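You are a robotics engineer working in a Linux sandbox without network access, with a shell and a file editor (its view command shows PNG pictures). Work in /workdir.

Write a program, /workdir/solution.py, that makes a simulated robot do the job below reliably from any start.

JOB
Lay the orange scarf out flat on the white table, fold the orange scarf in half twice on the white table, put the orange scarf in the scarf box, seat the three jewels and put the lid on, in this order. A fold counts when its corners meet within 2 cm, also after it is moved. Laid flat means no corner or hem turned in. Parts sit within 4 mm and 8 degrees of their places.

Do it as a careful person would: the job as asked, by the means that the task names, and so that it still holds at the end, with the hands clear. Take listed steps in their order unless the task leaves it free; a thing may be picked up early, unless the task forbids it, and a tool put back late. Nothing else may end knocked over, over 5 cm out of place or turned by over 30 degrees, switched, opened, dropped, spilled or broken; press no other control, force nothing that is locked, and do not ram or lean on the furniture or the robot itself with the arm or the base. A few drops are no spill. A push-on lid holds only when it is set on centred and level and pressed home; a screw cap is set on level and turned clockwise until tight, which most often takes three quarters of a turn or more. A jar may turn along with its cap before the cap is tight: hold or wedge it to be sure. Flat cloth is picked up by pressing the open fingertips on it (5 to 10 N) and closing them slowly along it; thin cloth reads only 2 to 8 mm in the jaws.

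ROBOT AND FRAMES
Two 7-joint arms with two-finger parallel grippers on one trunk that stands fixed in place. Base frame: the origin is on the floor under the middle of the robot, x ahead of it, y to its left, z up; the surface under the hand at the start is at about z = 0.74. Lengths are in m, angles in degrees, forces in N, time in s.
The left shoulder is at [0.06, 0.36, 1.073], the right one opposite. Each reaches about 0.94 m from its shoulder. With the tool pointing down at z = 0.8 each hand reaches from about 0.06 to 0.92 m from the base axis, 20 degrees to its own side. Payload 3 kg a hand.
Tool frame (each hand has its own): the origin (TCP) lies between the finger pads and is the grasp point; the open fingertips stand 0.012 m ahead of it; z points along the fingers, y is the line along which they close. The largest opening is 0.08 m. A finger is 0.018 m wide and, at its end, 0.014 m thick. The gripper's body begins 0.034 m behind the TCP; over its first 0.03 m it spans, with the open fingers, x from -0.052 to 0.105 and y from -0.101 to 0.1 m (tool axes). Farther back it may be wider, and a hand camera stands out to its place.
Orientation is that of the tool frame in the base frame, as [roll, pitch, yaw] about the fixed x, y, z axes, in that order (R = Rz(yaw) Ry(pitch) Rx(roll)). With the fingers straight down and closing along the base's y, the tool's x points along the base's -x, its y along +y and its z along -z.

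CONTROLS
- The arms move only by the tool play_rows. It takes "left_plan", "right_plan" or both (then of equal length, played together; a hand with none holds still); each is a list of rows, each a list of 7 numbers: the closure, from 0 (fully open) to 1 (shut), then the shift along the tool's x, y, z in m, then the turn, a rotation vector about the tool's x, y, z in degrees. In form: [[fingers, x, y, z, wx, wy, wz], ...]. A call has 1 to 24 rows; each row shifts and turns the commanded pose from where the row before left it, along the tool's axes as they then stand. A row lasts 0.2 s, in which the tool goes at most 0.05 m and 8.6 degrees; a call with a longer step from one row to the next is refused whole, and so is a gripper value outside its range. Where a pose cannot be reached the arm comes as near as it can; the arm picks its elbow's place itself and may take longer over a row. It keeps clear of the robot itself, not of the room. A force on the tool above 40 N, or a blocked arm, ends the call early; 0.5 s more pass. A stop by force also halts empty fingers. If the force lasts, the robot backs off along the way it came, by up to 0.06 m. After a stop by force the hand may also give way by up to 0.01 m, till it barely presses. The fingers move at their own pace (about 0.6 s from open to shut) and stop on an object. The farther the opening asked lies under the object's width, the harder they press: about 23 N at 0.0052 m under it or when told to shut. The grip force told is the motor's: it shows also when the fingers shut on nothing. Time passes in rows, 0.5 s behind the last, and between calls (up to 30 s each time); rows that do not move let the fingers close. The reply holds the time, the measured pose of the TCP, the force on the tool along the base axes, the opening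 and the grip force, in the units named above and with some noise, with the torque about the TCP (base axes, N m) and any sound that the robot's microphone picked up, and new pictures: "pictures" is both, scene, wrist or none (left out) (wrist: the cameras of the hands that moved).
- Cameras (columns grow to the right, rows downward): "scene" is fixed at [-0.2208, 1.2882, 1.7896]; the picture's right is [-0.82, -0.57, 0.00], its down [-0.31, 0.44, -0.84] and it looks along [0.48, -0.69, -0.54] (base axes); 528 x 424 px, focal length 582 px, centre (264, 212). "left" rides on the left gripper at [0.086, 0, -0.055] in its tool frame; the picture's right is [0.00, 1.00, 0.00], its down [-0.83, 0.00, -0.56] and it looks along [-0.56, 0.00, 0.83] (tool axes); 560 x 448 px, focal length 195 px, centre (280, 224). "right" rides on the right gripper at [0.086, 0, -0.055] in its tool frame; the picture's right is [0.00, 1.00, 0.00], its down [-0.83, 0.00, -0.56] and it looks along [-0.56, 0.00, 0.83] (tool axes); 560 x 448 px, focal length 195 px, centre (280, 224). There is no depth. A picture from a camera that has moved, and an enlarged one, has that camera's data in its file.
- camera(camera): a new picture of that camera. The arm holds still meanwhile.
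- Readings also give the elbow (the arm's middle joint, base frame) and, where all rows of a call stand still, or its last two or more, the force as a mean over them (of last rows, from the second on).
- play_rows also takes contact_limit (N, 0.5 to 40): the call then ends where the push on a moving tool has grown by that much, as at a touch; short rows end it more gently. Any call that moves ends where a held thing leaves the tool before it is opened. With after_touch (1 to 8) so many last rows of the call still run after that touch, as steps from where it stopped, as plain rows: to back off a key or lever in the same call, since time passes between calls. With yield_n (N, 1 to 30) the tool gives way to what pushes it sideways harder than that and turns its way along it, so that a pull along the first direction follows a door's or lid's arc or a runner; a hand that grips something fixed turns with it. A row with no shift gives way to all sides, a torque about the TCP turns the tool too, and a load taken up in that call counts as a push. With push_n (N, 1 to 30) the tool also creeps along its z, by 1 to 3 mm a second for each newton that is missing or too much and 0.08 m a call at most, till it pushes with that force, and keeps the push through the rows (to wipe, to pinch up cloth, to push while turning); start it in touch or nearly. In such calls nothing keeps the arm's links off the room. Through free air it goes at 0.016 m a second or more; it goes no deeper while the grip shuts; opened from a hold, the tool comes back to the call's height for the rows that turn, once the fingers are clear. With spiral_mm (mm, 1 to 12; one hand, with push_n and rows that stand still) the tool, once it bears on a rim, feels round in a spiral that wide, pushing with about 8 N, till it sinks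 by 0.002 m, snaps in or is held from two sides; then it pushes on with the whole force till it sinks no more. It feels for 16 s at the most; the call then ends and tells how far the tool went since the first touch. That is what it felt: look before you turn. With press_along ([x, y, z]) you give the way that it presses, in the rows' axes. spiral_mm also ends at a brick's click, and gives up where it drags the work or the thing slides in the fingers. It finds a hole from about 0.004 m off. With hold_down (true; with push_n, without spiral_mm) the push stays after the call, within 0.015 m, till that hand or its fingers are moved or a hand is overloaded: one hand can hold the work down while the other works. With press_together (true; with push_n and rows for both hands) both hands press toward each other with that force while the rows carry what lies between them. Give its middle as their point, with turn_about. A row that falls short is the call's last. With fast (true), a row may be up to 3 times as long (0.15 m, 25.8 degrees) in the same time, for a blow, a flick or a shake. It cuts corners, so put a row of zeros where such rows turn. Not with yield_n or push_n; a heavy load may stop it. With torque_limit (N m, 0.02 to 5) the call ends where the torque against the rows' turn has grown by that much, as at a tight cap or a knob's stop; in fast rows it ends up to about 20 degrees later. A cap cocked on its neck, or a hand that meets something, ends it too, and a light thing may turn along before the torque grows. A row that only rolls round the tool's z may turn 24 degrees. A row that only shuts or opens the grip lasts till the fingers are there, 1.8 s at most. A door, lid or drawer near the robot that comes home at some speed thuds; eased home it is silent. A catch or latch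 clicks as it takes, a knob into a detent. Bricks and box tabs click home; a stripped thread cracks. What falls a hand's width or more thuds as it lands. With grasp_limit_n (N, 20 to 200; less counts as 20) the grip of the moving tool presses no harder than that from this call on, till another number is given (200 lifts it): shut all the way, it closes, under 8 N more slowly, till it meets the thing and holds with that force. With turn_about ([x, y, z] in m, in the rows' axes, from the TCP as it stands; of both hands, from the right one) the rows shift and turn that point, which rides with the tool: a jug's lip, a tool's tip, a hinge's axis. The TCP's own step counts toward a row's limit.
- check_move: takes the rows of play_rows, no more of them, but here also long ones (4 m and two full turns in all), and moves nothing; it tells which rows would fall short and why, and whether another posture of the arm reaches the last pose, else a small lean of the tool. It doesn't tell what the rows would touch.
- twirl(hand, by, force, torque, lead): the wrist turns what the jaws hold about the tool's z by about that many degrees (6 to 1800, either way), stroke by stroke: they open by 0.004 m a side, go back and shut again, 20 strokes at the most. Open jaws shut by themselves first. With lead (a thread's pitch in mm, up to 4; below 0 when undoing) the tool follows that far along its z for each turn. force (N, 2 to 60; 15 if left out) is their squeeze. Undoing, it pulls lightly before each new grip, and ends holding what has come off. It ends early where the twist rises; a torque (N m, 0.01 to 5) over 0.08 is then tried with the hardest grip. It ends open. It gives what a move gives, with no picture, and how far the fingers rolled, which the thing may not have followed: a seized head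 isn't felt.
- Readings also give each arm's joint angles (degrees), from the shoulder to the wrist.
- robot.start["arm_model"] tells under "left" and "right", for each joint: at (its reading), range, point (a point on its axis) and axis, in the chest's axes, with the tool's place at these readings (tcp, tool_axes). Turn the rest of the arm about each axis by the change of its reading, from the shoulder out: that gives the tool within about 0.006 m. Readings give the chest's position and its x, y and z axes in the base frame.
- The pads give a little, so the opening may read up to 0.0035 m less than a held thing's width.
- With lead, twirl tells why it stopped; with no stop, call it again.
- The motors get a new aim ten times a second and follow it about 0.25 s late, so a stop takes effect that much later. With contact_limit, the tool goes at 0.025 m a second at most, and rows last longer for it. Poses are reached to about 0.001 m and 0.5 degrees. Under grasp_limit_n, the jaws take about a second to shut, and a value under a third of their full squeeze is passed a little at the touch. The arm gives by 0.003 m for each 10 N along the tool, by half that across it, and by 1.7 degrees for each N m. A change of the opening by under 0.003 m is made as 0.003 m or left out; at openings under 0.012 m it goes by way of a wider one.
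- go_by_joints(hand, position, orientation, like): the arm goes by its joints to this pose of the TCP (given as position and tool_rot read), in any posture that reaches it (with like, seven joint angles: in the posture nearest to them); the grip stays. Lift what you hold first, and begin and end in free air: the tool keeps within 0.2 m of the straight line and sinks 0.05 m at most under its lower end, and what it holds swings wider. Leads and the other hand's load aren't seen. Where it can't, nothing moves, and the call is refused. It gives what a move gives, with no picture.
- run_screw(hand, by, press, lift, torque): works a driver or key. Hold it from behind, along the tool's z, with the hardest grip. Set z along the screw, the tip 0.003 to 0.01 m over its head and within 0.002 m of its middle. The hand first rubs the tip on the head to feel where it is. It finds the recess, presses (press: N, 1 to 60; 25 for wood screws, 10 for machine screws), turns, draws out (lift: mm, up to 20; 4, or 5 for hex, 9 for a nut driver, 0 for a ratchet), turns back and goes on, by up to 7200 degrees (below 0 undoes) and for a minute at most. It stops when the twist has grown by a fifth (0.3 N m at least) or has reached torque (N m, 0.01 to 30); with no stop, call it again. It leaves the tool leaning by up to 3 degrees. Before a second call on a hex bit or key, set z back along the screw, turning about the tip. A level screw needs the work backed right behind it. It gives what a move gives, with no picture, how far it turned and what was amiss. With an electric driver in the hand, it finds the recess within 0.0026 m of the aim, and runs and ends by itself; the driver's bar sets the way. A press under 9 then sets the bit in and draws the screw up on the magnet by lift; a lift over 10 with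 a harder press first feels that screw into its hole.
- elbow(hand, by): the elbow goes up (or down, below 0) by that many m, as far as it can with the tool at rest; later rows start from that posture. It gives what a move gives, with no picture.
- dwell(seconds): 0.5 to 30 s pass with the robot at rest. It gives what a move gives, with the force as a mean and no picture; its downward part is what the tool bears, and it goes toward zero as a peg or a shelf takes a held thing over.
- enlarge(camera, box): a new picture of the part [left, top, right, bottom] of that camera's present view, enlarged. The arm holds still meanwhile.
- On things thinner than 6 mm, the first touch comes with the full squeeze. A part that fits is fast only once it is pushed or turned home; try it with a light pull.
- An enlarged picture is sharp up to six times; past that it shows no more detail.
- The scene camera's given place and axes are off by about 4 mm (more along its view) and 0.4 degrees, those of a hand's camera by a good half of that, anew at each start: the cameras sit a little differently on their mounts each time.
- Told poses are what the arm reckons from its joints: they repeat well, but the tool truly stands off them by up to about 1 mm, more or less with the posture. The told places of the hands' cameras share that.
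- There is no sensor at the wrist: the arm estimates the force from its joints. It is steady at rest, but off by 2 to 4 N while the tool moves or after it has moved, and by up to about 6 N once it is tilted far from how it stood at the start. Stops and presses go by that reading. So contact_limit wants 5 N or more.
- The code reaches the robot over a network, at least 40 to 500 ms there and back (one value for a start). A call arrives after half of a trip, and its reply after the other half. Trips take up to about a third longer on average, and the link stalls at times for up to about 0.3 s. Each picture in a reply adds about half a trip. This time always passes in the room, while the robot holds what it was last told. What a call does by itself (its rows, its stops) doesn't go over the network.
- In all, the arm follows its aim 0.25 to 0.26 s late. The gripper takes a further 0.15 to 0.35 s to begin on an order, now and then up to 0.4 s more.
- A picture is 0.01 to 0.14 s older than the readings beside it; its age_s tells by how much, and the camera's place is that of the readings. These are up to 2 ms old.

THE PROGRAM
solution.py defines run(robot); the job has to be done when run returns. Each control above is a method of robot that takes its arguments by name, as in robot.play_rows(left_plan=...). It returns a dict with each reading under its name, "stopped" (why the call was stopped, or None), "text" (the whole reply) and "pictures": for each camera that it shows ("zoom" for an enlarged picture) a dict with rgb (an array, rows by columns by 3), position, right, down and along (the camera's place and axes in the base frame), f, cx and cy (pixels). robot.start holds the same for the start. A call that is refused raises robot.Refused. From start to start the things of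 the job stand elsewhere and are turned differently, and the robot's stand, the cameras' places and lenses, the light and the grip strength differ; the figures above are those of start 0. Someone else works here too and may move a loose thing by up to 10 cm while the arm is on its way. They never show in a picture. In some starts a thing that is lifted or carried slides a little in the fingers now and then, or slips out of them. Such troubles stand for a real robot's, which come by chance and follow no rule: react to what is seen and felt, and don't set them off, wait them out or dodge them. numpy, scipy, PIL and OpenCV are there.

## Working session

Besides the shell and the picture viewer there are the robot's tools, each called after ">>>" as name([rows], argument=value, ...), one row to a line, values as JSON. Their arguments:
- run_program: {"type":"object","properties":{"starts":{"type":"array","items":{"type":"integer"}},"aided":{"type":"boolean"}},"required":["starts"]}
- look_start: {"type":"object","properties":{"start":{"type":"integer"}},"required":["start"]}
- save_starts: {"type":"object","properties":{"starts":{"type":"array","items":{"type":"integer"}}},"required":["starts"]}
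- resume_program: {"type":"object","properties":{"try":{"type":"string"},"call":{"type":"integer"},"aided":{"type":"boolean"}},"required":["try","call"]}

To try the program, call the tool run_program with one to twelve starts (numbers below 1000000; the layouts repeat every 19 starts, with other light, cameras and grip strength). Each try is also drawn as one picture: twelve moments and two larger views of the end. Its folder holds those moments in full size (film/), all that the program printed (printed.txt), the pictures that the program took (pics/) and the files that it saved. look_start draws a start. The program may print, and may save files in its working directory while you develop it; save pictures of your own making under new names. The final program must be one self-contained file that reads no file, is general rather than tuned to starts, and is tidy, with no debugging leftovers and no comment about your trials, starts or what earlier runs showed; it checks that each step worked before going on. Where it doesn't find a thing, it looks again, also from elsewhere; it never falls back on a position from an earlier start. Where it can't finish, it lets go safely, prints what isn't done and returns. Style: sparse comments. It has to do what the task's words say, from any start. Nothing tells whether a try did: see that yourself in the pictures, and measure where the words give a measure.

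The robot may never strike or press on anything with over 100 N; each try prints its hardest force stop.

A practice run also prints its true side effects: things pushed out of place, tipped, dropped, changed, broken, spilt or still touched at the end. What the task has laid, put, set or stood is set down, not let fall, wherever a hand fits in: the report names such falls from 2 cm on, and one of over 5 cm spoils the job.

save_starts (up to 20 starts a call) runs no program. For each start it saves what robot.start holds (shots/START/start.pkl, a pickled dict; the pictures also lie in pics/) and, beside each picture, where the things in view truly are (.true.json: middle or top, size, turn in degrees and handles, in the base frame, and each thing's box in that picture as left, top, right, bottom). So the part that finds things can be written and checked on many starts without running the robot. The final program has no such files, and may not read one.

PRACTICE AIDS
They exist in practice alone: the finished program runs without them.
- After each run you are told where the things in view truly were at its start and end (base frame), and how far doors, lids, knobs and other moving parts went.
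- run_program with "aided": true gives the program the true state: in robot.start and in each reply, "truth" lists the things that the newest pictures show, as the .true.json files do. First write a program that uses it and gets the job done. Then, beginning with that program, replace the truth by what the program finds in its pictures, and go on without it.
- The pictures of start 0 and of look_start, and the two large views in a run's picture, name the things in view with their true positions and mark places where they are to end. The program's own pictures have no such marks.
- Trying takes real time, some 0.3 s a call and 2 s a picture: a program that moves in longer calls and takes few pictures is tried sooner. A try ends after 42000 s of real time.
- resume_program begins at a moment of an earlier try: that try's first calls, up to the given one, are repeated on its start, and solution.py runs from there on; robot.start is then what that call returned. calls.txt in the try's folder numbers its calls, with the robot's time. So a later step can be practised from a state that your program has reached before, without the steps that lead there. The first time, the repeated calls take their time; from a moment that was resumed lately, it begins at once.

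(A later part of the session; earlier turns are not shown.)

>>> run_program(starts=[127,128,129,130,131,132,133,134,135,136,137,138], aided=true)

```text
start 127: the program ran to its end; ended at 783 s after 349 calls; force stops 0; side effects: none; picture: runs/047_start127/film.png
truly, at the start (base frame, m): orange scarf middle [0.664, -0.002, 0.761], its own corners [[0.662, 0.105, 0.741], [0.753, 0.035, 0.741], [0.572, -0.147, 0.741], [0.681, 0.059, 0.8]], 21% lying open; white table top [0.685, 0.04, 0.74], turned 0.0 degrees; scarf box inside top [0.714, 0.354, 0.744], turned 110.0 degrees; scarf box middle [0.704, 0.38, 0.763], turned 20.0 degrees; scarf box lid middle [0.723, -0.319, 0.761], turned -142.0 degrees; scarf ring middle [0.47, -0.285, 0.752], turned 46.0 degrees; round brooch middle [0.471, 0.092, 0.749], turned 144.0 degrees; square brooch middle [0.495, -0.361, 0.749], turned -63.0 degrees
truly, at the end (base frame, m): orange scarf middle [0.697, 0.353, 0.747], its own corners [[0.59, 0.416, 0.745], [0.597, 0.414, 0.746], [0.595, 0.415, 0.75], [0.595, 0.407, 0.752]], 26% lying open; white table top [0.685, 0.04, 0.74], turned 0.0 degrees; scarf box inside top [0.712, 0.353, 0.744], turned 110.0 degrees; scarf box middle [0.702, 0.38, 0.763], turned 20.0 degrees; scarf box lid middle [0.702, 0.38, 0.789], turned -160.0 degrees; round brooch middle [0.666, 0.481, 0.77], turned 68.0 degrees

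start 128: the program ran to its end; ended at 790 s after 351 calls; force stops 0; side effects: none; picture: runs/047_start128/film.png
truly, at the start (base frame, m): orange scarf middle [0.616, 0.0, 0.763], its own corners [[0.624, 0.125, 0.741], [0.702, 0.049, 0.741], [0.566, -0.035, 0.75], [0.618, 0.042, 0.793]], 20% lying open; white table top [0.685, 0.04, 0.74], turned 0.0 degrees; scarf box inside top [0.653, 0.327, 0.744], turned 78.0 degrees; scarf box middle [0.658, 0.355, 0.763], turned -12.0 degrees; scarf box lid middle [0.684, -0.401, 0.761], turned 107.0 degrees; scarf ring middle [0.5, -0.076, 0.752], turned -1.0 degrees; round brooch middle [0.466, -0.394, 0.749], turned 135.0 degrees; square brooch middle [0.558, -0.163, 0.749], turned 65.0 degrees
truly, at the end (base frame, m): orange scarf middle [0.646, 0.324, 0.75], its own corners [[0.534, 0.275, 0.745], [0.538, 0.283, 0.746], [0.535, 0.277, 0.749], [0.54, 0.273, 0.753]], 25% lying open; white table top [0.685, 0.04, 0.74], turned 0.0 degrees; scarf box inside top [0.652, 0.33, 0.744], turned 76.0 degrees; scarf box middle [0.659, 0.358, 0.763], turned -14.0 degrees; scarf box lid middle [0.658, 0.357, 0.789], turned -14.0 degrees; scarf ring middle [0.619, 0.479, 0.768], turned -112.0 degrees; square brooch middle [0.75, 0.445, 0.77], turned 166.0 degrees

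start 129: the program ran to its end; ended at 1410 s after 614 calls; force stops 5, the hardest at 43 N; side effects: gift case on the floor; gift scarf is still touched; picture: runs/047_start129/film.png
truly, at the start (base frame, m): orange scarf middle [0.566, 0.05, 0.763], its own corners [[0.574, 0.175, 0.741], [0.652, 0.099, 0.741], [0.516, 0.015, 0.75], [0.568, 0.092, 0.793]], 20% lying open; white table top [0.635, 0.09, 0.74], turned 0.0 degrees; scarf box inside top [0.652, 0.372, 0.744], turned -157.0 degrees; scarf box middle [0.626, 0.361, 0.763], turned 113.0 degrees; scarf box lid middle [0.661, -0.229, 0.761], turned 97.0 degrees; scarf ring middle [0.412, -0.158, 0.752], turned -131.0 degrees; round brooch middle [0.507, -0.418, 0.749], turned -106.0 degrees; square brooch middle [0.44, -0.063, 0.749], turned -128.0 degrees
truly, at the end (base frame, m): orange scarf middle [0.518, 0.027, 0.913], its own corners [[0.498, 0.014, 0.781], [0.503, 0.041, 0.792], [0.477, 0.05, 0.819], [0.493, 0.063, 0.831]], 9% lying open; white table top [0.635, 0.09, 0.74], turned 0.0 degrees; scarf box inside top [0.125, 0.281, 0.065], turned -29.0 degrees; scarf box middle [0.148, 0.264, 0.046], turned 61.0 degrees; scarf box lid middle [0.687, -0.363, 0.761], turned 97.0 degrees; scarf ring middle [0.447, 0.583, 0.752], turned -133.0 degrees; round brooch middle [0.507, -0.418, 0.749], turned -106.0 degrees; square brooch middle [0.448, 0.493, 0.749], turned 51.0 degrees

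start 130: the program ran to its end; ended at 817 s after 343 calls; force stops 1, the hardest at 40 N; side effects: none; picture: runs/047_start130/film.png
truly, at the start (base frame, m): orange scarf middle [0.634, -0.006, 0.761], its own corners [[0.633, 0.096, 0.741], [0.718, 0.047, 0.741], [0.602, -0.068, 0.767], [0.615, 0.049, 0.759]], 21% lying open; white table top [0.685, -0.01, 0.74], turned 0.0 degrees; scarf box inside top [0.65, 0.323, 0.744], turned -58.0 degrees; scarf box middle [0.665, 0.299, 0.763], turned -148.0 degrees; scarf box lid middle [0.755, -0.36, 0.761], turned -44.0 degrees; scarf ring middle [0.529, -0.051, 0.752], turned -2.0 degrees; round brooch middle [0.509, -0.43, 0.749], turned -14.0 degrees; square brooch middle [0.46, -0.169, 0.749], turned -103.0 degrees
truly, at the end (base frame, m): orange scarf middle [0.617, -0.115, 0.742], its own corners [[0.786, 0.047, 0.741], [0.434, 0.042, 0.741], [0.449, -0.196, 0.741], [0.758, -0.236, 0.741]], 79% lying open; white table top [0.685, -0.01, 0.74], turned 0.0 degrees; scarf box inside top [0.65, 0.323, 0.744], turned -58.0 degrees; scarf box middle [0.665, 0.299, 0.763], turned -148.0 degrees; scarf box lid middle [0.752, -0.464, 0.761], turned 90.0 degrees; scarf ring middle [0.497, 0.45, 0.752], turned -3.0 degrees; round brooch middle [0.509, -0.43, 0.749], turned -14.0 degrees; square brooch middle [0.497, 0.54, 0.749], turned -103.0 degrees

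start 131: the program ran to its end; ended at 860 s after 400 calls; force stops 0; side effects: none; picture: runs/047_start131/film.png
truly, at the start (base frame, m): orange scarf middle [0.565, -0.026, 0.759], its own corners [[0.608, 0.077, 0.741], [0.654, -0.004, 0.741], [0.517, -0.048, 0.771], [0.578, 0.024, 0.774]], 20% lying open; white table top [0.685, -0.06, 0.74], turned 0.0 degrees; scarf box inside top [0.743, 0.292, 0.744], turned -71.0 degrees; scarf box middle [0.752, 0.266, 0.763], turned -161.0 degrees; scarf box lid middle [0.754, -0.402, 0.761], turned 89.0 degrees; scarf ring middle [0.487, -0.216, 0.752], turned 30.0 degrees; round brooch middle [0.511, -0.282, 0.749], turned -122.0 degrees; square brooch middle [0.496, -0.482, 0.749], turned 162.0 degrees
truly, at the end (base frame, m): orange scarf middle [0.742, 0.292, 0.749], its own corners [[0.637, 0.349, 0.749], [0.64, 0.337, 0.754], [0.636, 0.357, 0.745], [0.645, 0.351, 0.749]], 25% lying open; white table top [0.685, -0.06, 0.74], turned 0.0 degrees; scarf box inside top [0.75, 0.287, 0.744], turned -72.0 degrees; scarf box middle [0.758, 0.261, 0.763], turned -162.0 degrees; scarf box lid middle [0.758, 0.26, 0.789], turned -162.0 degrees

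start 132: the program ran to its end; ended at 1284 s after 496 calls; force stops 3, the hardest at 40 N; side effects: none; picture: runs/047_start132/film.png
truly, at the start (base frame, m): orange scarf middle [0.611, -0.062, 0.764], its own corners [[0.577, 0.056, 0.741], [0.673, 0.013, 0.741], [0.588, -0.11, 0.766], [0.572, -0.019, 0.774]], 18% lying open; white table top [0.635, -0.01, 0.74], turned 0.0 degrees; scarf box inside top [0.576, 0.335, 0.744], turned -112.0 degrees; scarf box middle [0.566, 0.309, 0.763], turned 158.0 degrees; scarf box lid middle [0.647, -0.459, 0.761], turned -71.0 degrees; scarf ring middle [0.466, -0.08, 0.752], turned 25.0 degrees; round brooch middle [0.532, -0.261, 0.749], turned 111.0 degrees; square brooch middle [0.449, -0.241, 0.749], turned -67.0 degrees
truly, at the end (base frame, m): orange scarf middle [0.629, -0.044, 0.746], its own corners [[0.733, 0.077, 0.741], [0.689, -0.225, 0.741], [0.743, 0.064, 0.747], [0.422, 0.057, 0.747]], 45% lying open; white table top [0.635, -0.01, 0.74], turned 0.0 degrees; scarf box inside top [0.576, 0.335, 0.744], turned -112.0 degrees; scarf box middle [0.566, 0.309, 0.763], turned 158.0 degrees; scarf box lid middle [0.647, -0.459, 0.761], turned -71.0 degrees; scarf ring middle [0.45, 0.498, 0.752], turned 24.0 degrees; round brooch middle [0.509, 0.559, 0.749], turned 111.0 degrees; square brooch middle [0.404, -0.321, 0.749], turned -65.0 degrees

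start 133: the program ran to its end; ended at 1477 s after 564 calls; force stops 0; side effects: gift scarf is still touched; picture: runs/047_start133/film.png
truly, at the start (base frame, m): orange scarf middle [0.652, 0.003, 0.756], its own corners [[0.654, 0.109, 0.741], [0.726, 0.046, 0.741], [0.629, -0.033, 0.773], [0.673, 0.074, 0.767]], 25% lying open; white table top [0.685, 0.04, 0.74], turned 0.0 degrees; scarf box inside top [0.602, 0.358, 0.744], turned -65.0 degrees; scarf box middle [0.614, 0.333, 0.763], turned -155.0 degrees; scarf box lid middle [0.762, -0.361, 0.761], turned 109.0 degrees; scarf ring middle [0.499, -0.017, 0.752], turned -67.0 degrees; round brooch middle [0.484, -0.106, 0.749], turned -86.0 degrees; square brooch middle [0.507, -0.329, 0.749], turned 110.0 degrees
truly, at the end (base frame, m): orange scarf middle [0.518, -0.003, 0.744], its own corners [[0.395, -0.003, 0.74], [0.401, 0.003, 0.741], [0.401, -0.002, 0.755], [0.405, -0.009, 0.751]], 26% lying open; white table top [0.685, 0.04, 0.74], turned 0.0 degrees; scarf box inside top [0.604, 0.36, 0.744], turned -65.0 degrees; scarf box middle [0.616, 0.334, 0.763], turned -155.0 degrees; scarf box lid middle [0.768, -0.427, 0.761], turned 90.0 degrees; scarf ring middle [0.498, 0.518, 0.752], turned -72.0 degrees; round brooch middle [0.498, 0.608, 0.749], turned -86.0 degrees; square brooch middle [0.507, -0.329, 0.749], turned 110.0 degrees

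start 134: the program ran to its end; ended at 798 s after 388 calls; force stops 0; side effects: none; picture: runs/047_start134/film.png
truly, at the start (base frame, m): orange scarf middle [0.543, 0.06, 0.764], its own corners [[0.542, 0.173, 0.741], [0.622, 0.086, 0.741], [0.506, 0.031, 0.765], [0.564, 0.115, 0.782]], 19% lying open; white table top [0.635, 0.09, 0.74], turned 0.0 degrees; scarf box inside top [0.688, 0.38, 0.744], turned -8.0 degrees; scarf box middle [0.716, 0.376, 0.763], turned -98.0 degrees; scarf box lid middle [0.68, -0.291, 0.761], turned -72.0 degrees; scarf ring middle [0.416, 0.143, 0.752], turned 15.0 degrees; round brooch middle [0.462, -0.359, 0.749], turned -123.0 degrees; square brooch middle [0.429, 0.007, 0.749], turned 51.0 degrees
truly, at the end (base frame, m): orange scarf middle [0.67, 0.376, 0.748], its own corners [[0.575, 0.305, 0.751], [0.575, 0.309, 0.749], [0.569, 0.303, 0.745], [0.584, 0.3, 0.75]], 25% lying open; white table top [0.635, 0.09, 0.74], turned 0.0 degrees; scarf box inside top [0.685, 0.379, 0.744], turned -8.0 degrees; scarf box middle [0.712, 0.376, 0.763], turned -98.0 degrees; scarf box lid middle [0.713, 0.375, 0.789], turned 82.0 degrees; scarf ring middle [0.829, 0.429, 0.768], turned 13.0 degrees; square brooch middle [0.811, 0.294, 0.77], turned 82.0 degrees

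start 135: the program ran to its end; ended at 1228 s after 502 calls; force stops 2, the hardest at 40 N; side effects: none; picture: runs/047_start135/film.png
truly, at the start (base frame, m): orange scarf middle [0.553, 0.088, 0.762], its own corners [[0.536, 0.191, 0.741], [0.618, 0.127, 0.741], [0.529, 0.06, 0.761], [0.563, 0.158, 0.783]], 20% lying open; white table top [0.635, 0.09, 0.74], turned 0.0 degrees; scarf box inside top [0.71, 0.357, 0.744], turned 139.0 degrees; scarf box middle [0.689, 0.376, 0.763], turned 49.0 degrees; scarf box lid middle [0.732, -0.268, 0.761], turned 92.0 degrees; scarf ring middle [0.54, -0.116, 0.752], turned -127.0 degrees; round brooch middle [0.49, -0.31, 0.749], turned -172.0 degrees; square brooch middle [0.463, -0.427, 0.749], turned 36.0 degrees
truly, at the end (base frame, m): orange scarf middle [0.701, 0.356, 0.747], its own corners [[0.579, 0.354, 0.745], [0.592, 0.345, 0.763], [0.581, 0.351, 0.749], [0.582, 0.357, 0.749]], 26% lying open; white table top [0.635, 0.09, 0.74], turned 0.0 degrees; scarf box inside top [0.711, 0.357, 0.744], turned 139.0 degrees; scarf box middle [0.689, 0.375, 0.763], turned 49.0 degrees; scarf box lid middle [0.688, 0.375, 0.789], turned -130.0 degrees; scarf ring middle [0.563, 0.394, 0.768], turned -172.0 degrees

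start 136: the program ran to its end; ended at 816 s after 338 calls; force stops 2, the hardest at 40 N; side effects: none; picture: runs/047_start136/film.png
truly, at the start (base frame, m): orange scarf middle [0.571, 0.078, 0.762], its own corners [[0.575, 0.215, 0.741], [0.647, 0.096, 0.741], [0.532, 0.054, 0.784], [0.6, 0.14, 0.762]], 20% lying open; white table top [0.635, 0.04, 0.74], turned 0.0 degrees; scarf box inside top [0.702, 0.424, 0.744], turned -102.0 degrees; scarf box middle [0.696, 0.397, 0.763], turned 168.0 degrees; scarf box lid middle [0.733, -0.389, 0.761], turned 85.0 degrees; scarf ring middle [0.629, -0.106, 0.752], turned -32.0 degrees; round brooch middle [0.599, -0.174, 0.749], turned -112.0 degrees; square brooch middle [0.44, -0.221, 0.749], turned -44.0 degrees
truly, at the end (base frame, m): orange scarf middle [0.69, 0.417, 0.747], its own corners [[0.585, 0.36, 0.748], [0.584, 0.362, 0.747], [0.584, 0.357, 0.745], [0.599, 0.356, 0.756]], 26% lying open; white table top [0.635, 0.04, 0.74], turned 0.0 degrees; scarf box inside top [0.7, 0.423, 0.744], turned -102.0 degrees; scarf box middle [0.694, 0.396, 0.763], turned 168.0 degrees; scarf box lid middle [0.693, 0.396, 0.789], turned -12.0 degrees; scarf ring middle [0.736, 0.275, 0.768], turned -139.0 degrees; round brooch middle [0.67, 0.289, 0.77], turned 153.0 degrees

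start 137: the program ran to its end; ended at 1354 s after 553 calls; force stops 0; side effects: none; picture: runs/047_start137/film.png
truly, at the start (base frame, m): orange scarf middle [0.623, -0.068, 0.763], its own corners [[0.599, 0.03, 0.741], [0.697, -0.021, 0.741], [0.637, -0.115, 0.763], [0.63, -0.011, 0.787]], 21% lying open; white table top [0.635, -0.06, 0.74], turned 0.0 degrees; scarf box inside top [0.694, 0.276, 0.744], turned 84.0 degrees; scarf box middle [0.697, 0.304, 0.763], turned -6.0 degrees; scarf box lid middle [0.673, -0.494, 0.761], turned -119.0 degrees; round brooch middle [0.414, -0.364, 0.749], turned -45.0 degrees; square brooch middle [0.525, -0.24, 0.749], turned -16.0 degrees
truly, at the end (base frame, m): orange scarf middle [0.686, 0.285, 0.749], its own corners [[0.613, 0.373, 0.758], [0.611, 0.379, 0.751], [0.622, 0.379, 0.749], [0.611, 0.376, 0.751]], 25% lying open; white table top [0.635, -0.06, 0.74], turned 0.0 degrees; scarf box inside top [0.694, 0.277, 0.744], turned 84.0 degrees; scarf box middle [0.698, 0.304, 0.763], turned -6.0 degrees; scarf box lid middle [0.697, 0.304, 0.789], turned 173.0 degrees; square brooch middle [0.778, 0.405, 0.77], turned -96.0 degrees

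start 138: the program ran to its end; ended at 1199 s after 537 calls; force stops 0; side effects: none; picture: runs/047_start138/film.png
truly, at the start (base frame, m): orange scarf middle [0.629, -0.106, 0.763], its own corners [[0.613, 0.015, 0.741], [0.693, -0.059, 0.746], [0.597, -0.141, 0.752], [0.646, -0.048, 0.783]], 21% lying open; white table top [0.685, -0.01, 0.74], turned 0.0 degrees; scarf box inside top [0.725, 0.383, 0.744], turned -68.0 degrees; scarf box middle [0.736, 0.357, 0.763], turned -158.0 degrees; scarf box lid middle [0.683, -0.386, 0.761], turned -25.0 degrees; scarf ring middle [0.479, -0.114, 0.752], turned 82.0 degrees; round brooch middle [0.454, -0.557, 0.749], turned -5.0 degrees; square brooch middle [0.468, -0.266, 0.749], turned 56.0 degrees
truly, at the end (base frame, m): orange scarf middle [0.714, 0.389, 0.751], its own corners [[0.603, 0.428, 0.748], [0.607, 0.423, 0.75], [0.598, 0.434, 0.745], [0.603, 0.43, 0.746]], 25% lying open; white table top [0.685, -0.01, 0.74], turned 0.0 degrees; scarf box inside top [0.722, 0.383, 0.744], turned -68.0 degrees; scarf box middle [0.733, 0.358, 0.763], turned -158.0 degrees; scarf box lid middle [0.733, 0.358, 0.789], turned 22.0 degrees; scarf ring middle [0.838, 0.284, 0.768], turned 17.0 degrees
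```

```bash
cd /workdir; python3 dev/s.py 047 127,128,131,134,135,136,137,138 'watch|TROUBLE|packed|Done|CAP' 105 6
```

```text
== 127
63|2 watch .257 sides [298,103,311,113] miss [5,0,21,46] -12 .21 d [77,96,114,240,256,267]
205|19 watch .915 sides [362,339,286,358] miss [6,15,0,9] 6 .89 d [280,306,349,354,447,461]
259|24 watch .923 sides [365,337,292,356] miss [6,14,4,9] 5 .9 d [284,311,353,353,452,464]
275|25 watch .968 sides [348,339,339,350] miss [0,5,7,3] -1 .95 d [336,338,347,353,473,497]
320|28 watch 1.007 sides [352,350,346,353] miss [0,3,6,4] -2 .98 d [344,348,349,354,486,500]
375|33 watch 1.012 sides [352,348,349,352] miss [0,1,7,0] -2 .98 d [349,350,352,355,491,503]
392|35 watch 1.002 sides [350,347,348,348] miss [0,3,7,0] 0 .98 d [349,350,352,358,492,504]
436|40 watch .508 sides [357,172,348,177] miss [4,4,2,0] 0 .5 d [4,5,344,345,349,350]
456|41 watch .509 sides [357,172,348,178] miss [5,3,2,0] 0 .5 d [4,5,345,346,350,351]
479|44 watch .505 sides [176,356,173,345] miss [0,3,4,3] 0 .5 d [4,4,343,345,347,349]
525|50 watch .26 sides [180,174,179,175] miss [1,3,0,4] 3 .25 d [3,4,4,7,8,8]
534|50 watch .26 sides [180,174,179,175] miss [2,4,0,4] 2 .25 d [3,3,4,7,8,8]
551|52 watch .262 sides [175,181,177,179] miss [3,1,3,1] 45 .26 d [4,6,7,7,9,12]
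591|56 packed 32127 0 [-.1065,-.1225] [.0835,.0805] [174,179,179,177] [1,1,1,7] .26 d [4,7,7,7,8,11]
598|57 packed 32172 0 [-.1065,-.1215] [.0835,.0805] [175,179,179,177] [2,2,1,7] .26 d [5,6,7,8,8,11]
Done.
== 128
86|3 watch .213 sides [294,104,181,125] miss [3,8,10,9] -29 .2 d [98,99,102,108,160,170]
188|16 watch .872 sides [360,263,339,373] miss [10,9,0,16] 9 .83 d [188,315,346,348,383,447]
241|21 watch .879 sides [359,263,344,380] miss [10,7,1,23] 9 .84 d [188,315,346,348,383,447]
260|22 watch .974 sides [348,330,346,354] miss [4,3,5,7] -2 .95 d [303,338,347,347,466,477]
304|26 watch 1.014 sides [350,352,351,350] miss [0,2,6,2] -1 .98 d [345,348,352,353,485,503]
360|30 watch 1.02 sides [353,353,351,350] miss [0,2,6,0] -1 1.0 d [351,351,352,353,490,504]
376|31 watch 1.012 sides [355,349,349,349] miss [2,3,5,0] 0 .99 d [347,352,353,354,491,502]
422|36 watch .51 sides [360,172,351,175] miss [3,2,3,0] 0 .5 d [3,8,347,347,350,350]
441|37 watch .511 sides [358,172,353,175] miss [2,1,3,0] 1 .51 d [4,8,348,348,352,352]
464|40 watch .506 sides [174,362,172,344] miss [0,4,0,4] -1 .5 d [6,7,344,344,350,350]
509|45 watch .262 sides [178,177,178,181] miss [5,1,2,3] 2 .26 d [2,7,7,7,8,8]
517|46 watch .262 sides [178,177,178,180] miss [5,1,1,3] 2 .26 d [2,7,7,7,8,8]
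532|49 watch .263 sides [179,179,177,179] miss [3,3,1,1] 43 .27 d [7,7,7,8,10,13]
571|53 packed 29901 0 [-.1005,-.1285] [.0875,.0585] [170,177,182,161] [1,2,1,4] .25 d [7,7,7,9,9,13]
578|54 packed 30246 0 [-.1005,-.1285] [.0865,.0575] [171,176,182,163] [1,3,1,4] .25 d [4,7,7,8,9,12]
626|56 TROUBLE stopped in row 8 (R hand): the held thing L the tool [run,seat,bring_to_L,move,set_down,ca
Done.
== 131
87|3 watch .206 sides [215,133,331,104] miss [4,19,34,47] -38 .2 d [69,87,93,94,146,157]
223|23 watch .433 sides [416,149,173,232] miss [24,0,10,0] 41 .42 d [37,291,299,312,329,375]
318|37 watch .742 sides [344,275,237,364] miss [33,9,0,4] 6 .71 d [166,267,327,334,359,398]
336|38 watch .908 sides [341,346,314,329] miss [0,24,12,1] -3 .88 d [298,321,336,341,435,479]
387|44 watch .994 sides [344,355,352,341] miss [1,19,3,2] -1 .95 d [321,333,347,349,448,504]
456|52 watch 1.019 sides [351,353,354,344] miss [3,0,1,0] 0 .98 d [348,350,352,353,485,506]
471|53 watch 1.007 sides [351,354,349,344] miss [0,2,2,0] -2 .97 d [348,348,351,354,485,505]
515|56 watch .512 sides [358,176,346,175] miss [7,2,0,0] 2 .5 d [4,12,338,338,346,346]
533|57 watch .515 sides [359,176,348,175] miss [7,2,0,0] 2 .5 d [4,12,339,339,347,347]
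557|59 watch .509 sides [173,354,176,347] miss [0,9,0,0] 0 .49 d [4,12,341,342,349,350]
605|64 watch .26 sides [178,182,178,174] miss [0,5,3,4] 3 .26 d [1,6,7,7,9,10]
615|65 watch .261 sides [178,181,178,174] miss [1,4,3,5] 3 .26 d [1,6,6,6,9,10]
631|67 watch .262 sides [175,181,182,177] miss [4,2,5,4] 43 .26 d [5,6,8,10,11,11]
668|71 packed 29910 0 [-.0905,-.1185] [.0895,.0565] [166,179,175,169] [2,2,7,7] .25 d [8,8,12,15,17,23]
674|71 packed 29945 0 [-.0905,-.1185] [.0895,.0565] [167,179,175,169] [1,2,7,7] .25 d [8,9,12,12,15,22]
Done.
== 134
76|3 watch .22 sides [257,130,225,107] miss [9,24,35,9] -16 .19 d [74,76,103,118,130,148]
213|21 watch .874 sides [357,259,329,371] miss [13,5,0,8] 11 .83 d [202,331,349,353,404,458]
271|25 watch .876 sides [357,258,331,372] miss [13,5,0,9] 12 .83 d [202,332,349,352,404,459]
288|27 watch .879 sides [342,270,348,348] miss [2,4,0,7] -3 .85 d [218,336,344,348,403,469]
334|30 watch 1.014 sides [349,356,353,347] miss [3,1,9,0] 0 .97 d [344,348,350,354,485,502]
386|35 watch 1.023 sides [351,354,356,350] miss [4,2,8,0] -1 .98 d [350,351,352,352,491,502]
401|37 watch 1.007 sides [348,355,351,344] miss [0,5,8,0] 0 .98 d [348,348,350,354,486,503]
441|41 watch .518 sides [359,175,355,177] miss [3,0,4,5] 1 .5 d [6,10,343,347,349,353]
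459|43 watch .515 sides [357,174,355,178] miss [3,0,4,5] 1 .5 d [6,10,343,347,349,353]
486|45 watch .516 sides [177,359,176,350] miss [3,2,0,3] 0 .51 d [7,10,342,346,349,353]
526|50 watch .257 sides [184,171,179,171] miss [0,2,0,6] 0 .25 d [4,5,6,7,7,8]
534|50 watch .258 sides [183,173,180,171] miss [0,2,1,7] 0 .25 d [4,5,6,7,7,8]
549|52 watch .262 sides [174,184,179,177] miss [5,0,3,3] 41 .25 d [4,6,7,10,11,11]
583|56 packed 31402 0 [-.0945,-.1305] [.0995,.0525] [171,175,186,175] [11,3,0,6] .25 d [4,10,10,11,12,18]
590|57 packed 31496 0 [-.0935,-.1295] [.1015,.0505] [172,171,190,174] [9,2,0,7] .25 d [5,8,9,10,12,15]
714|64 TROUBLE the lid was missed [run,close_box,bring_to_L,move,take_lid,grip] {L: [.36,.6,1.049,-.1,.1,
Done.
== 135
56|2 TROUBLE the ring was missed [clear_with_L,move,take_jewel,grip] {L: [.539,-.116,.764,-59.6,.1,-.1],R
101|4 watch .243 sides [208,159,258,94] miss [14,19,42,16] -1 .2 d [59,75,104,106,113,132]
117|5 TROUBLE the pinch is too thick to be safe [lay_flat,open_out,pick_up] {L: [.551,.205,.774,-56.8,.0,
148|7 watch .241 sides [201,160,258,85] miss [9,19,42,11] -1 .21 d [66,71,106,112,112,150]
316|28 watch .754 sides [338,199,335,382] miss [27,17,0,21] 15 .72 d [101,333,350,350,367,408]
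420|45 watch .832 sides [334,260,321,375] miss [16,9,3,24] 13 .79 d [183,316,340,353,415,419]
540|61 watch .915 sides [351,290,345,368] miss [2,6,2,32] 11 .87 d [225,310,335,352,408,449]
572|64 watch .914 sides [351,288,345,368] miss [3,5,0,31] 11 .87 d [225,310,334,352,408,449]
597|66 watch .972 sides [345,330,347,357] miss [0,2,7,20] -3 .95 d [315,320,338,349,457,477]
650|69 watch 1.01 sides [349,352,350,353] miss [0,1,11,18] -1 .98 d [325,339,351,353,465,501]
708|76 watch 1.017 sides [349,354,356,349] miss [0,1,11,11] -1 .98 d [338,338,350,354,475,500]
726|77 watch 1.007 sides [351,344,352,352] miss [0,2,11,11] -1 .99 d [334,342,346,354,471,501]
775|83 watch .513 sides [361,172,352,177] miss [3,3,3,0] 1 .5 d [5,22,332,333,351,352]
796|86 watch .515 sides [358,175,357,175] miss [2,2,4,0] 6 .51 d [5,21,339,340,356,357]
825|90 watch .514 sides [175,358,174,355] miss [0,1,1,4] 0 .51 d [5,21,337,338,355,356]
878|95 watch .261 sides [181,176,175,177] miss [2,2,1,2] 3 .26 d [5,5,6,22,22,24]
887|96 watch .262 sides [181,176,176,178] miss [1,2,0,3] 3 .26 d [4,6,6,18,18,20]
905|98 watch .263 sides [178,181,177,177] miss [3,1,4,0] 44 .26 d [5,7,7,18,18,22]
945|102 packed 32003 0 [-.1005,-.1135] [.0855,.0695] [177,178,180,177] [6,4,0,2] .26 d [5,5,5,18,20,23]
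953|102 packed 31994 0 [-.1005,-.1135] [.0855,.0695] [175,178,181,177] [6,4,0,2] .26 d [5,5,6,18,20,23]
1063|106 TROUBLE stopped in row 4 (R hand): the held thing L the tool [run,seat,bring_to_L,move,take_jewe
Done.
== 136
126|5 watch .211 sides [245,142,230,89] miss [1,9,21,26] -15 .2 d [67,81,111,129,139,172]
244|20 watch .906 sides [358,285,330,389] miss [14,4,4,21] 12 .86 d [214,325,353,354,410,460]
276|22 watch .908 sides [356,288,331,388] miss [14,3,9,20] 12 .86 d [215,324,353,353,409,460]
295|24 watch .958 sides [343,348,344,326] miss [2,4,6,2] -2 .93 d [334,335,343,347,473,487]
342|28 watch .993 sides [342,353,354,338] miss [3,0,8,2] 0 .96 d [334,344,351,353,483,494]
401|32 watch .999 sides [344,352,355,341] miss [4,0,8,1] 0 .97 d [337,347,352,353,486,495]
417|34 watch .985 sides [344,354,352,334] miss [3,3,6,2] 0 .97 d [339,344,349,351,486,491]
468|40 watch .51 sides [358,174,351,174] miss [5,2,4,0] 2 .5 d [6,12,340,342,348,350]
488|41 watch .51 sides [358,174,351,176] miss [6,2,3,0] 2 .5 d [6,9,341,343,348,350]
519|45 watch .509 sides [174,358,176,346] miss [0,4,0,4] 0 .5 d [5,16,338,338,352,352]
570|50 watch .255 sides [178,178,178,169] miss [1,3,1,5] 1 .26 d [4,4,5,12,13,15]
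579|51 watch .255 sides [178,178,178,170] miss [1,4,0,5] 1 .26 d [4,4,5,12,13,15]
596|53 watch .258 sides [174,178,179,178] miss [4,1,5,3] 42 .26 d [4,8,9,14,15,18]
638|58 packed 32575 0 [-.0835,-.1155] [.0995,.0825] [179,177,189,177] [7,3,1,2] .26 d [2,5,5,16,19,19]
647|58 packed 32323 0 [-.0835,-.1155] [.0995,.0825] [177,176,188,177] [7,2,1,2] .26 d [2,5,6,16,18,18]
Done.
== 137
73|3 watch .259 sides [284,150,208,126] miss [23,32,24,7] 7 .21 d [68,81,106,110,113,151]
186|20 TROUBLE the second corner was not pinched [lay_flat,open_out,take_apex] {L: [.542,.038,1.1,.1,.2,-
214|22 watch .302 sides [440,186,174,137] miss [7,54,2,0] -1 .3 d [55,176,212,221,267,419]
234|23 TROUBLE the pinch is too thick to be safe [lay_flat,open_out,pick_up] {L: [.421,-.289,.774,-87.6,.
258|24 watch .305 sides [439,186,173,137] miss [6,49,1,0] -3 .31 d [55,180,212,224,267,421]
283|27 TROUBLE a hand did not reach its pose [lay_flat,open_out,take_trailing_hem,haul,play] {L: [.324,-.
317|31 watch .16 sides [163,122,120,170] miss [29,19,17,17] 45 .15 d [55,60,73,89,91,101]
334|33 TROUBLE the pinch is too thick to be safe [lay_flat,open_out,pick_up] {L: [.622,-.093,.776,-55.8,.
365|35 watch .16 sides [113,163,178,137] miss [18,14,21,33] -10 .15 d [55,55,73,87,90,100]
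487|55 watch .748 sides [231,346,308,355] miss [15,0,37,13] 0 .72 d [215,268,297,345,398,402]
606|72 watch .701 sides [311,215,311,315] miss [14,8,0,0] 20 .66 d [96,264,300,309,341,375]
722|94 watch .825 sides [368,260,308,398] miss [20,21,13,30] 15 .79 d [147,324,351,354,369,437]
781|99 watch .885 sides [343,282,342,385] miss [4,8,12,30] 12 .85 d [199,323,340,353,377,464]
801|100 watch .947 sides [340,325,344,366] miss [3,2,28,15] -3 .91 d [260,316,339,352,416,473]
850|103 watch 1.0 sides [342,342,352,355] miss [0,0,3,7] 0 .96 d [341,345,346,354,489,490]
904|107 watch 1.001 sides [344,342,353,354] miss [0,0,3,6] 0 .97 d [345,346,346,355,490,494]
921|108 watch 1.007 sides [345,344,353,356] miss [0,0,3,6] 0 .98 d [344,346,351,356,492,495]
969|112 watch .507 sides [356,174,347,175] miss [5,3,2,0] 1 .5 d [3,11,343,343,346,346]
988|113 watch .507 sides [356,174,348,174] miss [5,3,2,0] 1 .5 d [2,12,343,343,347,347]
1012|115 watch .507 sides [174,357,175,346] miss [2,4,2,1] 0 .5 d [11,12,338,341,345,348]
1062|120 watch .254 sides [184,171,174,173] miss [6,7,1,3] 6 .25 d [5,5,5,10,12,13]
1071|120 watch .253 sides [184,170,174,173] miss [6,7,1,3] 6 .25 d [5,5,5,10,12,13]
1088|122 watch .257 sides [172,185,174,177] miss [5,4,6,0] 45 .25 d [5,6,10,10,12,13]
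1128|127 packed 33054 0 [-.0985,-.1215] [.0895,.0655] [185,179,179,177] [4,6,6,0] .25 d [2,9,10,11,11,15]
1135|127 packed 33049 0 [-.0985,-.1215] [.0895,.0655] [185,178,179,177] [4,6,5,0] .25 d [3,8,10,11,12,14]
Done.
== 138
86|3 watch .252 sides [314,195,203,200] miss [57,20,74,9] -13 .21 d [60,82,109,109,126,157]
223|21 watch .811 sides [312,337,258,363] miss [14,11,0,10] 2 .79 d [266,275,283,350,411,419]
324|35 watch .415 sides [203,261,291,359] miss [59,2,23,0] 0 .41 d [16,246,252,288,292,310]
428|53 watch .384 sides [301,137,285,319] miss [14,12,1,53] 41 .36 d [35,174,198,254,277,334]
522|70 watch .504 sides [172,253,445,227] miss [9,3,19,49] 2 .46 d [130,170,224,272,282,314]
620|89 watch .899 sides [345,282,348,352] miss [8,13,0,21] 10 .85 d [222,323,332,336,424,428]
673|95 watch .907 sides [351,281,350,356] miss [7,5,0,23] 12 .86 d [227,323,340,347,424,445]
691|96 watch .943 sides [347,315,346,354] miss [1,2,0,24] -2 .91 d [289,326,338,344,456,461]
734|99 watch 1.013 sides [347,352,352,352] miss [2,3,0,17] 0 .97 d [332,340,346,349,463,502]
788|104 watch 1.022 sides [349,354,354,350] miss [0,2,1,1] 1 .99 d [348,349,350,352,485,504]
804|104 watch 1.018 sides [348,354,354,348] miss [0,0,1,1] -1 .99 d [347,349,352,353,485,504]
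845|107 watch .518 sides [355,177,352,178] miss [2,4,1,0] 0 .5 d [4,6,342,346,347,351]
862|108 watch .517 sides [356,177,351,177] miss [2,3,1,2] 0 .5 d [3,4,347,348,351,352]
885|111 watch .513 sides [175,352,179,346] miss [4,2,4,1] -1 .5 d [3,4,345,346,348,349]
928|115 watch .261 sides [179,176,177,177] miss [1,2,4,5] 2 .26 d [3,4,4,4,6,8]
935|115 watch .261 sides [179,176,178,177] miss [1,2,4,4] 2 .26 d [1,2,3,4,6,7]
951|117 watch .262 sides [176,183,178,177] miss [5,1,4,5] 43 .26 d [5,7,8,8,11,13]
988|121 packed 31672 0 [-.0945,-.1315] [.0955,.0515] [169,179,183,181] [0,5,3,16] .25 d [2,5,7,8,11,16]
994|122 packed 31760 0 [-.0945,-.1325] [.0955,.0515] [169,179,184,182] [0,4,2,16] .25 d [3,5,6,8,10,15]
1095|128 TROUBLE the square brooch was missed [run,seat,take_jewel,grip] {L: [.493,.545,.76,-33.4,-.1,.1]
Done.
```

```bash
cd /workdir; python3 dev/s.py 047 129,130,132,133 'watch|TROUBLE|packed|Done|CAP|Giving|While|CRASH' 170 14
```

```text
== 129
92|4 watch .214 sides [293,101,182,126] miss [3,8,10,10] -30 .2 d [98,99,102,108,160,170]
191|18 TROUBLE the second corner was not pinched [lay_flat,open_out,take_apex] {L: [.54,.09,1.101,.2,-.1,-.2],R: [.43,-.152,.78,69.4,.1,.0]} {L: .0799,R: .0046}
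221|21 watch .28 sides [373,121,151,178] miss [38,0,0,1] -2 .28 d [53,183,186,187,308,320]
355|40 watch .412 sides [208,486,199,189] miss [5,53,22,0] -44 .41 d [32,249,276,301,323,378]
458|56 watch .79 sides [336,270,269,376] miss [20,11,0,15] 5 .76 d [261,305,343,349,404,479]
476|58 watch .934 sides [326,344,342,330] miss [0,4,2,5] -2 .9 d [329,338,342,348,467,493]
523|62 watch .977 sides [336,349,349,341] miss [0,2,4,3] -2 .94 d [342,346,346,348,476,500]
576|67 watch .972 sides [339,347,345,340] miss [1,2,4,1] -1 .93 d [343,344,348,349,477,501]
592|68 watch .981 sides [341,349,350,338] miss [0,3,4,1] -2 .94 d [343,349,350,351,483,502]
636|71 watch .491 sides [358,173,340,172] miss [8,19,1,0] -1 .47 d [3,11,342,343,344,345]
654|73 watch .492 sides [352,168,350,176] miss [4,10,4,0] -4 .48 d [8,8,341,342,348,349]
684|76 watch .46 sides [183,358,181,281] miss [0,19,33,0] -13 .45 d [9,14,269,275,275,282]
695|78 watch .499 sides [170,332,180,363] miss [4,1,1,20] -8 .49 d [21,28,328,338,352,360]
743|85 watch .273 sides [183,178,184,188] miss [16,4,6,13] -1 .26 d [24,27,29,212,220,225]
752|86 watch .272 sides [181,178,182,192] miss [14,4,6,10] 0 .27 d [9,28,30,220,225,228]
769|90 watch .277 sides [185,194,181,181] miss [1,14,9,6] -37 .27 d [11,29,30,218,224,228]
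786|92 TROUBLE not all four corners are in the jaws [pack] {L: [.362,-.006,.775,-90.632,-.526,55.199],R: [.36,-.6,1.052,-.0,-.2,.1]} {L: .0023,R: .0799}
833|96 watch .182 sides [174,116,178,174] miss [9,36,4,14] -18 .18 d [45,86,94,113,127,145]
944|109 watch .845 sides [363,248,329,354] miss [12,9,0,15] 16 .8 d [178,317,352,352,387,442]
998|115 watch .854 sides [365,250,332,356] miss [11,9,0,16] 18 .81 d [178,317,352,356,386,446]
1015|116 watch .944 sides [351,312,344,344] miss [2,3,2,4] -3 .9 d [292,340,350,351,459,482]
1059|120 watch 1.014 sides [353,350,349,350] miss [0,0,6,2] -1 .97 d [345,352,354,355,488,505]
1115|126 watch 1.018 sides [355,350,353,351] miss [0,1,6,0] 0 .99 d [352,353,354,355,495,504]
1132|128 watch 1.025 sides [357,353,352,351] miss [0,1,5,0] -1 .99 d [350,355,356,357,496,506]
1176|133 watch .51 sides [362,173,348,179] miss [7,15,3,0] -1 .5 d [7,12,344,347,347,350]
1194|134 watch .51 sides [360,171,349,179] miss [7,13,3,0] 0 .5 d [5,12,345,348,349,352]
1221|136 watch .509 sides [175,356,176,346] miss [0,2,4,5] 0 .5 d [12,13,340,344,346,350]
1268|140 watch .266 sides [182,178,178,180] miss [3,3,1,2] 3 .26 d [6,10,10,12,16,20]
1276|141 watch .266 sides [180,177,179,180] miss [3,2,2,2] 3 .26 d [5,9,10,12,15,20]
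1292|143 watch .266 sides [178,180,183,178] miss [0,1,3,3] -44 .27 d [11,11,12,12,21,22]
1308|145 TROUBLE not all four corners are in the jaws [pack] {L: [.361,-.0,.775,-89.718,.346,54.7],R: [.361,-.6,1.051,.1,-.3,.0]} {L: .003,R: .0799}
1357|151 watch .165 sides [124,130,228,132] miss [0,14,23,35] 18 .16 d [7,8,12,15,16,23]
1394|160 TROUBLE a hand did not reach its pose [lay_flat,open_out,take_trailing_hem,pinch,play] {L: [.734,.256,.852,-50.375,13.581,-11.576],R: [.632,.168,.853,13.131,6.51
1410|165 CAP
== 130
86|3 watch .231 sides [222,128,291,104] miss [0,10,33,35] -17 .21 d [53,98,104,117,165,168]
145|12 TROUBLE a hand did not reach its pose [lay_flat,open_out,take_trailing_hem,haul,play] {L: [.37,-.206,1.144,-49.9,.0,-.2],R: [.359,-.598,1.049,-.3,.1,.1]} {L: .0029
179|15 watch .254 sides [242,154,204,165] miss [27,12,35,17] -2 .24 d [67,76,114,170,180,227]
254|26 TROUBLE the scarf slipped from the fingers [lay_flat,open_out,lay_triangle,haul] {L: [.481,.102,.78,-.1,-.1,.0],R: [.48,-.29,.78,108.6,.0,-.2]} {L: .0026,R: .0005}
282|28 watch .389 sides [163,349,233,340] miss [27,48,28,85] -18 .35 d [20,139,147,168,288,299]
294|29 TROUBLE the pinch is too thick to be safe [lay_flat,open_out,pick_up] {L: [.48,.112,.774,-4.8,.0,-.3],R: [.362,-.6,1.051,.1,.1,.0]} {L: .0091,R: .0801}
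316|30 watch .391 sides [148,329,236,347] miss [25,39,27,88] -18 .35 d [20,139,147,168,289,301]
336|32 TROUBLE the pinch is too thick to be safe [lay_flat,open_out,pick_up] {L: [.515,.146,.774,-71.5,.0,.0],R: [.36,-.6,1.049,.1,.1,.0]} {L: .0083,R: .0801}
358|34 watch .391 sides [142,334,235,361] miss [18,56,27,86] -19 .36 d [21,138,147,166,289,301]
494|57 watch .695 sides [310,284,231,373] miss [32,10,0,12] 8 .67 d [208,218,286,350,351,381]
601|71 watch .771 sides [378,192,337,374] miss [19,20,0,18] 20 .74 d [144,340,351,353,384,437]
711|93 watch .455 sides [1564,1105,301,348] miss [23,1109,7,4] -1 .44 d [33,304,307,310,342,408]
812|105 watch .816 sides [301,342,271,357] miss [9,7,0,4] 1 .79 d [238,284,311,352,415,426]
Giving up: the scarf did not come to lie flat.
== 132
106|4 TROUBLE the square brooch was missed [clear_with_L,move,take_jewel,grip] {L: [.451,-.24,.76,-66.603,.4,-.5],R: [.36,-.598,1.051,-.3,.1,-.1]} {L: .0,R: .08}
127|5 watch .203 sides [221,126,244,103] miss [0,11,31,3] -9 .18 d [82,92,105,110,151,168]
238|20 watch .828 sides [350,240,329,377] miss [16,8,0,22] 11 .79 d [180,328,341,342,411,423]
296|24 watch .833 sides [363,240,320,378] miss [15,11,0,22] 11 .8 d [188,329,341,348,422,424]
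315|26 watch .95 sides [342,336,345,341] miss [1,3,8,14] -2 .92 d [310,330,332,341,458,470]
364|30 watch 1.005 sides [346,351,350,352] miss [1,3,5,10] -1 .97 d [334,337,346,351,464,502]
421|35 watch .99 sides [351,340,335,354] miss [4,2,0,0] 1 .95 d [334,346,351,352,470,507]
438|37 watch .978 sides [350,342,345,337] miss [2,2,0,1] -1 .96 d [344,344,349,352,477,504]
487|43 watch .511 sides [356,179,351,171] miss [2,6,1,2] 1 .5 d [5,17,342,345,349,351]
507|44 watch .511 sides [357,179,352,171] miss [3,6,0,4] 1 .5 d [3,17,346,348,349,351]
531|47 watch .512 sides [171,356,180,353] miss [2,3,6,1] -1 .5 d [3,17,349,351,351,353]
582|53 watch .259 sides [177,176,177,177] miss [2,2,3,5] 1 .26 d [3,9,10,14,15,17]
591|53 watch .259 sides [178,177,178,176] miss [1,3,3,5] 1 .26 d [3,9,10,14,15,17]
608|55 watch .259 sides [177,177,178,178] miss [5,2,2,3] 42 .26 d [5,12,13,15,16,19]
627|56 TROUBLE not all four corners are in the jaws [pack] {L: [.364,-.008,.775,-90.059,.173,54.7],R: [.358,-.599,1.051,.0,.1,.0]} {L: .003,R: .08}
665|60 watch .183 sides [158,158,185,109] miss [11,2,27,6] -13 .17 d [9,15,17,17,24,33]
772|82 TROUBLE the trailing hem was not pinched [lay_flat,open_out,take_trailing_hem] {L: [.732,.191,.85,-49.814,13.805,-11.955],R: [.494,-.199,1.02,.101,.1,.5]} {L: .003
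814|90 watch .164 sides [113,178,200,117] miss [1,11,22,30] -5 .16 d [11,55,60,75,82,135]
924|104 watch .491 sides [348,170,342,180] miss [16,13,2,8] 9 .46 d [11,19,334,338,341,346]
1041|119 watch .446 sides [354,135,350,184] miss [19,18,8,19] 9 .43 d [14,17,332,332,346,347]
1153|136 watch .771 sides [264,323,298,352] miss [6,4,43,11] 2 .74 d [245,278,286,346,399,416]
1278|153 watch .468 sides [370,110,339,344] miss [14,6,38,7] 4 .45 d [17,294,305,311,321,388]
Giving up: the scarf did not come to lie flat.
== 133
96|4 watch .255 sides [260,153,266,103] miss [13,26,22,20] -5 .25 d [47,65,95,115,129,147]
257|27 watch .725 sides [338,235,279,390] miss [41,10,2,21] 9 .7 d [145,281,347,348,371,398]
378|46 watch .773 sides [357,239,313,350] miss [11,13,0,30] 13 .74 d [166,297,313,340,377,405]
398|48 watch .957 sides [346,344,342,336] miss [2,11,6,17] 0 .94 d [314,326,334,338,434,491]
447|53 watch .993 sides [347,344,349,350] miss [0,8,5,12] 0 .96 d [333,337,340,345,461,497]
521|59 watch 1.013 sides [354,346,351,352] miss [0,5,2,14] 0 .98 d [340,342,349,350,478,497]
539|61 watch 1.002 sides [354,342,350,349] miss [0,3,2,12] 0 .97 d [338,348,348,353,483,497]
589|66 watch .508 sides [356,171,352,176] miss [2,5,4,2] 0 .51 d [10,10,333,339,341,347]
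608|67 watch .51 sides [355,173,358,173] miss [0,4,6,4] 0 .51 d [11,13,338,343,348,353]
632|69 watch .509 sides [173,360,173,355] miss [4,2,4,5] 0 .51 d [10,14,335,340,346,351]
683|74 watch .259 sides [178,174,175,179] miss [7,2,1,2] 3 .26 d [10,13,14,17,25,26]
692|75 watch .259 sides [178,175,175,179] miss [7,2,1,4] 3 .26 d [6,7,8,11,12,13]
709|78 watch .263 sides [178,181,177,177] miss [4,5,3,0] 45 .26 d [8,11,11,11,17,18]
728|80 TROUBLE not all four corners are in the jaws [pack] {L: [.412,.002,.773,-90.378,-.343,54.3],R: [.362,-.601,1.05,.1,.0,.1]} {L: .003,R: .08}
766|85 watch .171 sides [124,152,227,129] miss [5,20,27,40] 13 .16 d [9,13,19,28,31,31]
836|99 TROUBLE the second corner was not pinched [lay_flat,open_out,take_apex] {L: [.59,.042,1.101,-.2,.0,.2],R: [.483,-.165,.78,54.5,.1,-.2]} {L: .08,R: .0014}
864|100 watch .293 sides [201,193,241,174] miss [14,12,0,48] 32 .29 d [46,56,91,119,128,137]
980|113 watch .795 sides [342,214,333,379] miss [22,8,0,6] 16 .76 d [163,339,344,354,385,446]
1099|127 watch .812 sides [357,233,328,370] miss [15,14,0,27] 13 .77 d [155,324,340,344,389,419]
1158|133 watch .818 sides [358,230,329,367] miss [13,8,0,25] 13 .78 d [161,324,342,350,391,426]
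1178|135 watch .952 sides [346,329,342,346] miss [0,0,5,12] -3 .93 d [329,333,340,342,464,486]
1228|138 watch .995 sides [347,345,349,351] miss [2,1,6,10] -1 .96 d [336,337,343,346,471,491]
1285|142 watch 1.002 sides [346,345,353,352] miss [1,1,6,3] -1 .97 d [343,344,346,349,483,493]
1303|143 watch .987 sides [347,342,349,345] miss [1,0,5,2] -1 .97 d [343,346,352,353,486,499]
1354|150 watch .503 sides [356,166,354,179] miss [4,2,4,4] 1 .49 d [3,7,343,344,346,347]
1374|152 watch .505 sides [356,167,354,179] miss [4,2,4,2] 1 .49 d [3,8,345,345,348,348]
1400|156 watch .504 sides [176,357,170,353] miss [4,3,2,5] 0 .5 d [4,8,342,343,346,347]
1453|162 watch .256 sides [177,175,173,177] miss [1,2,1,3] 3 .25 d [8,8,15,16,17,17]
1463|163 watch .258 sides [177,175,176,177] miss [0,2,1,2] 3 .25 d [8,9,13,13,13,14]
1477|167 CAP
```

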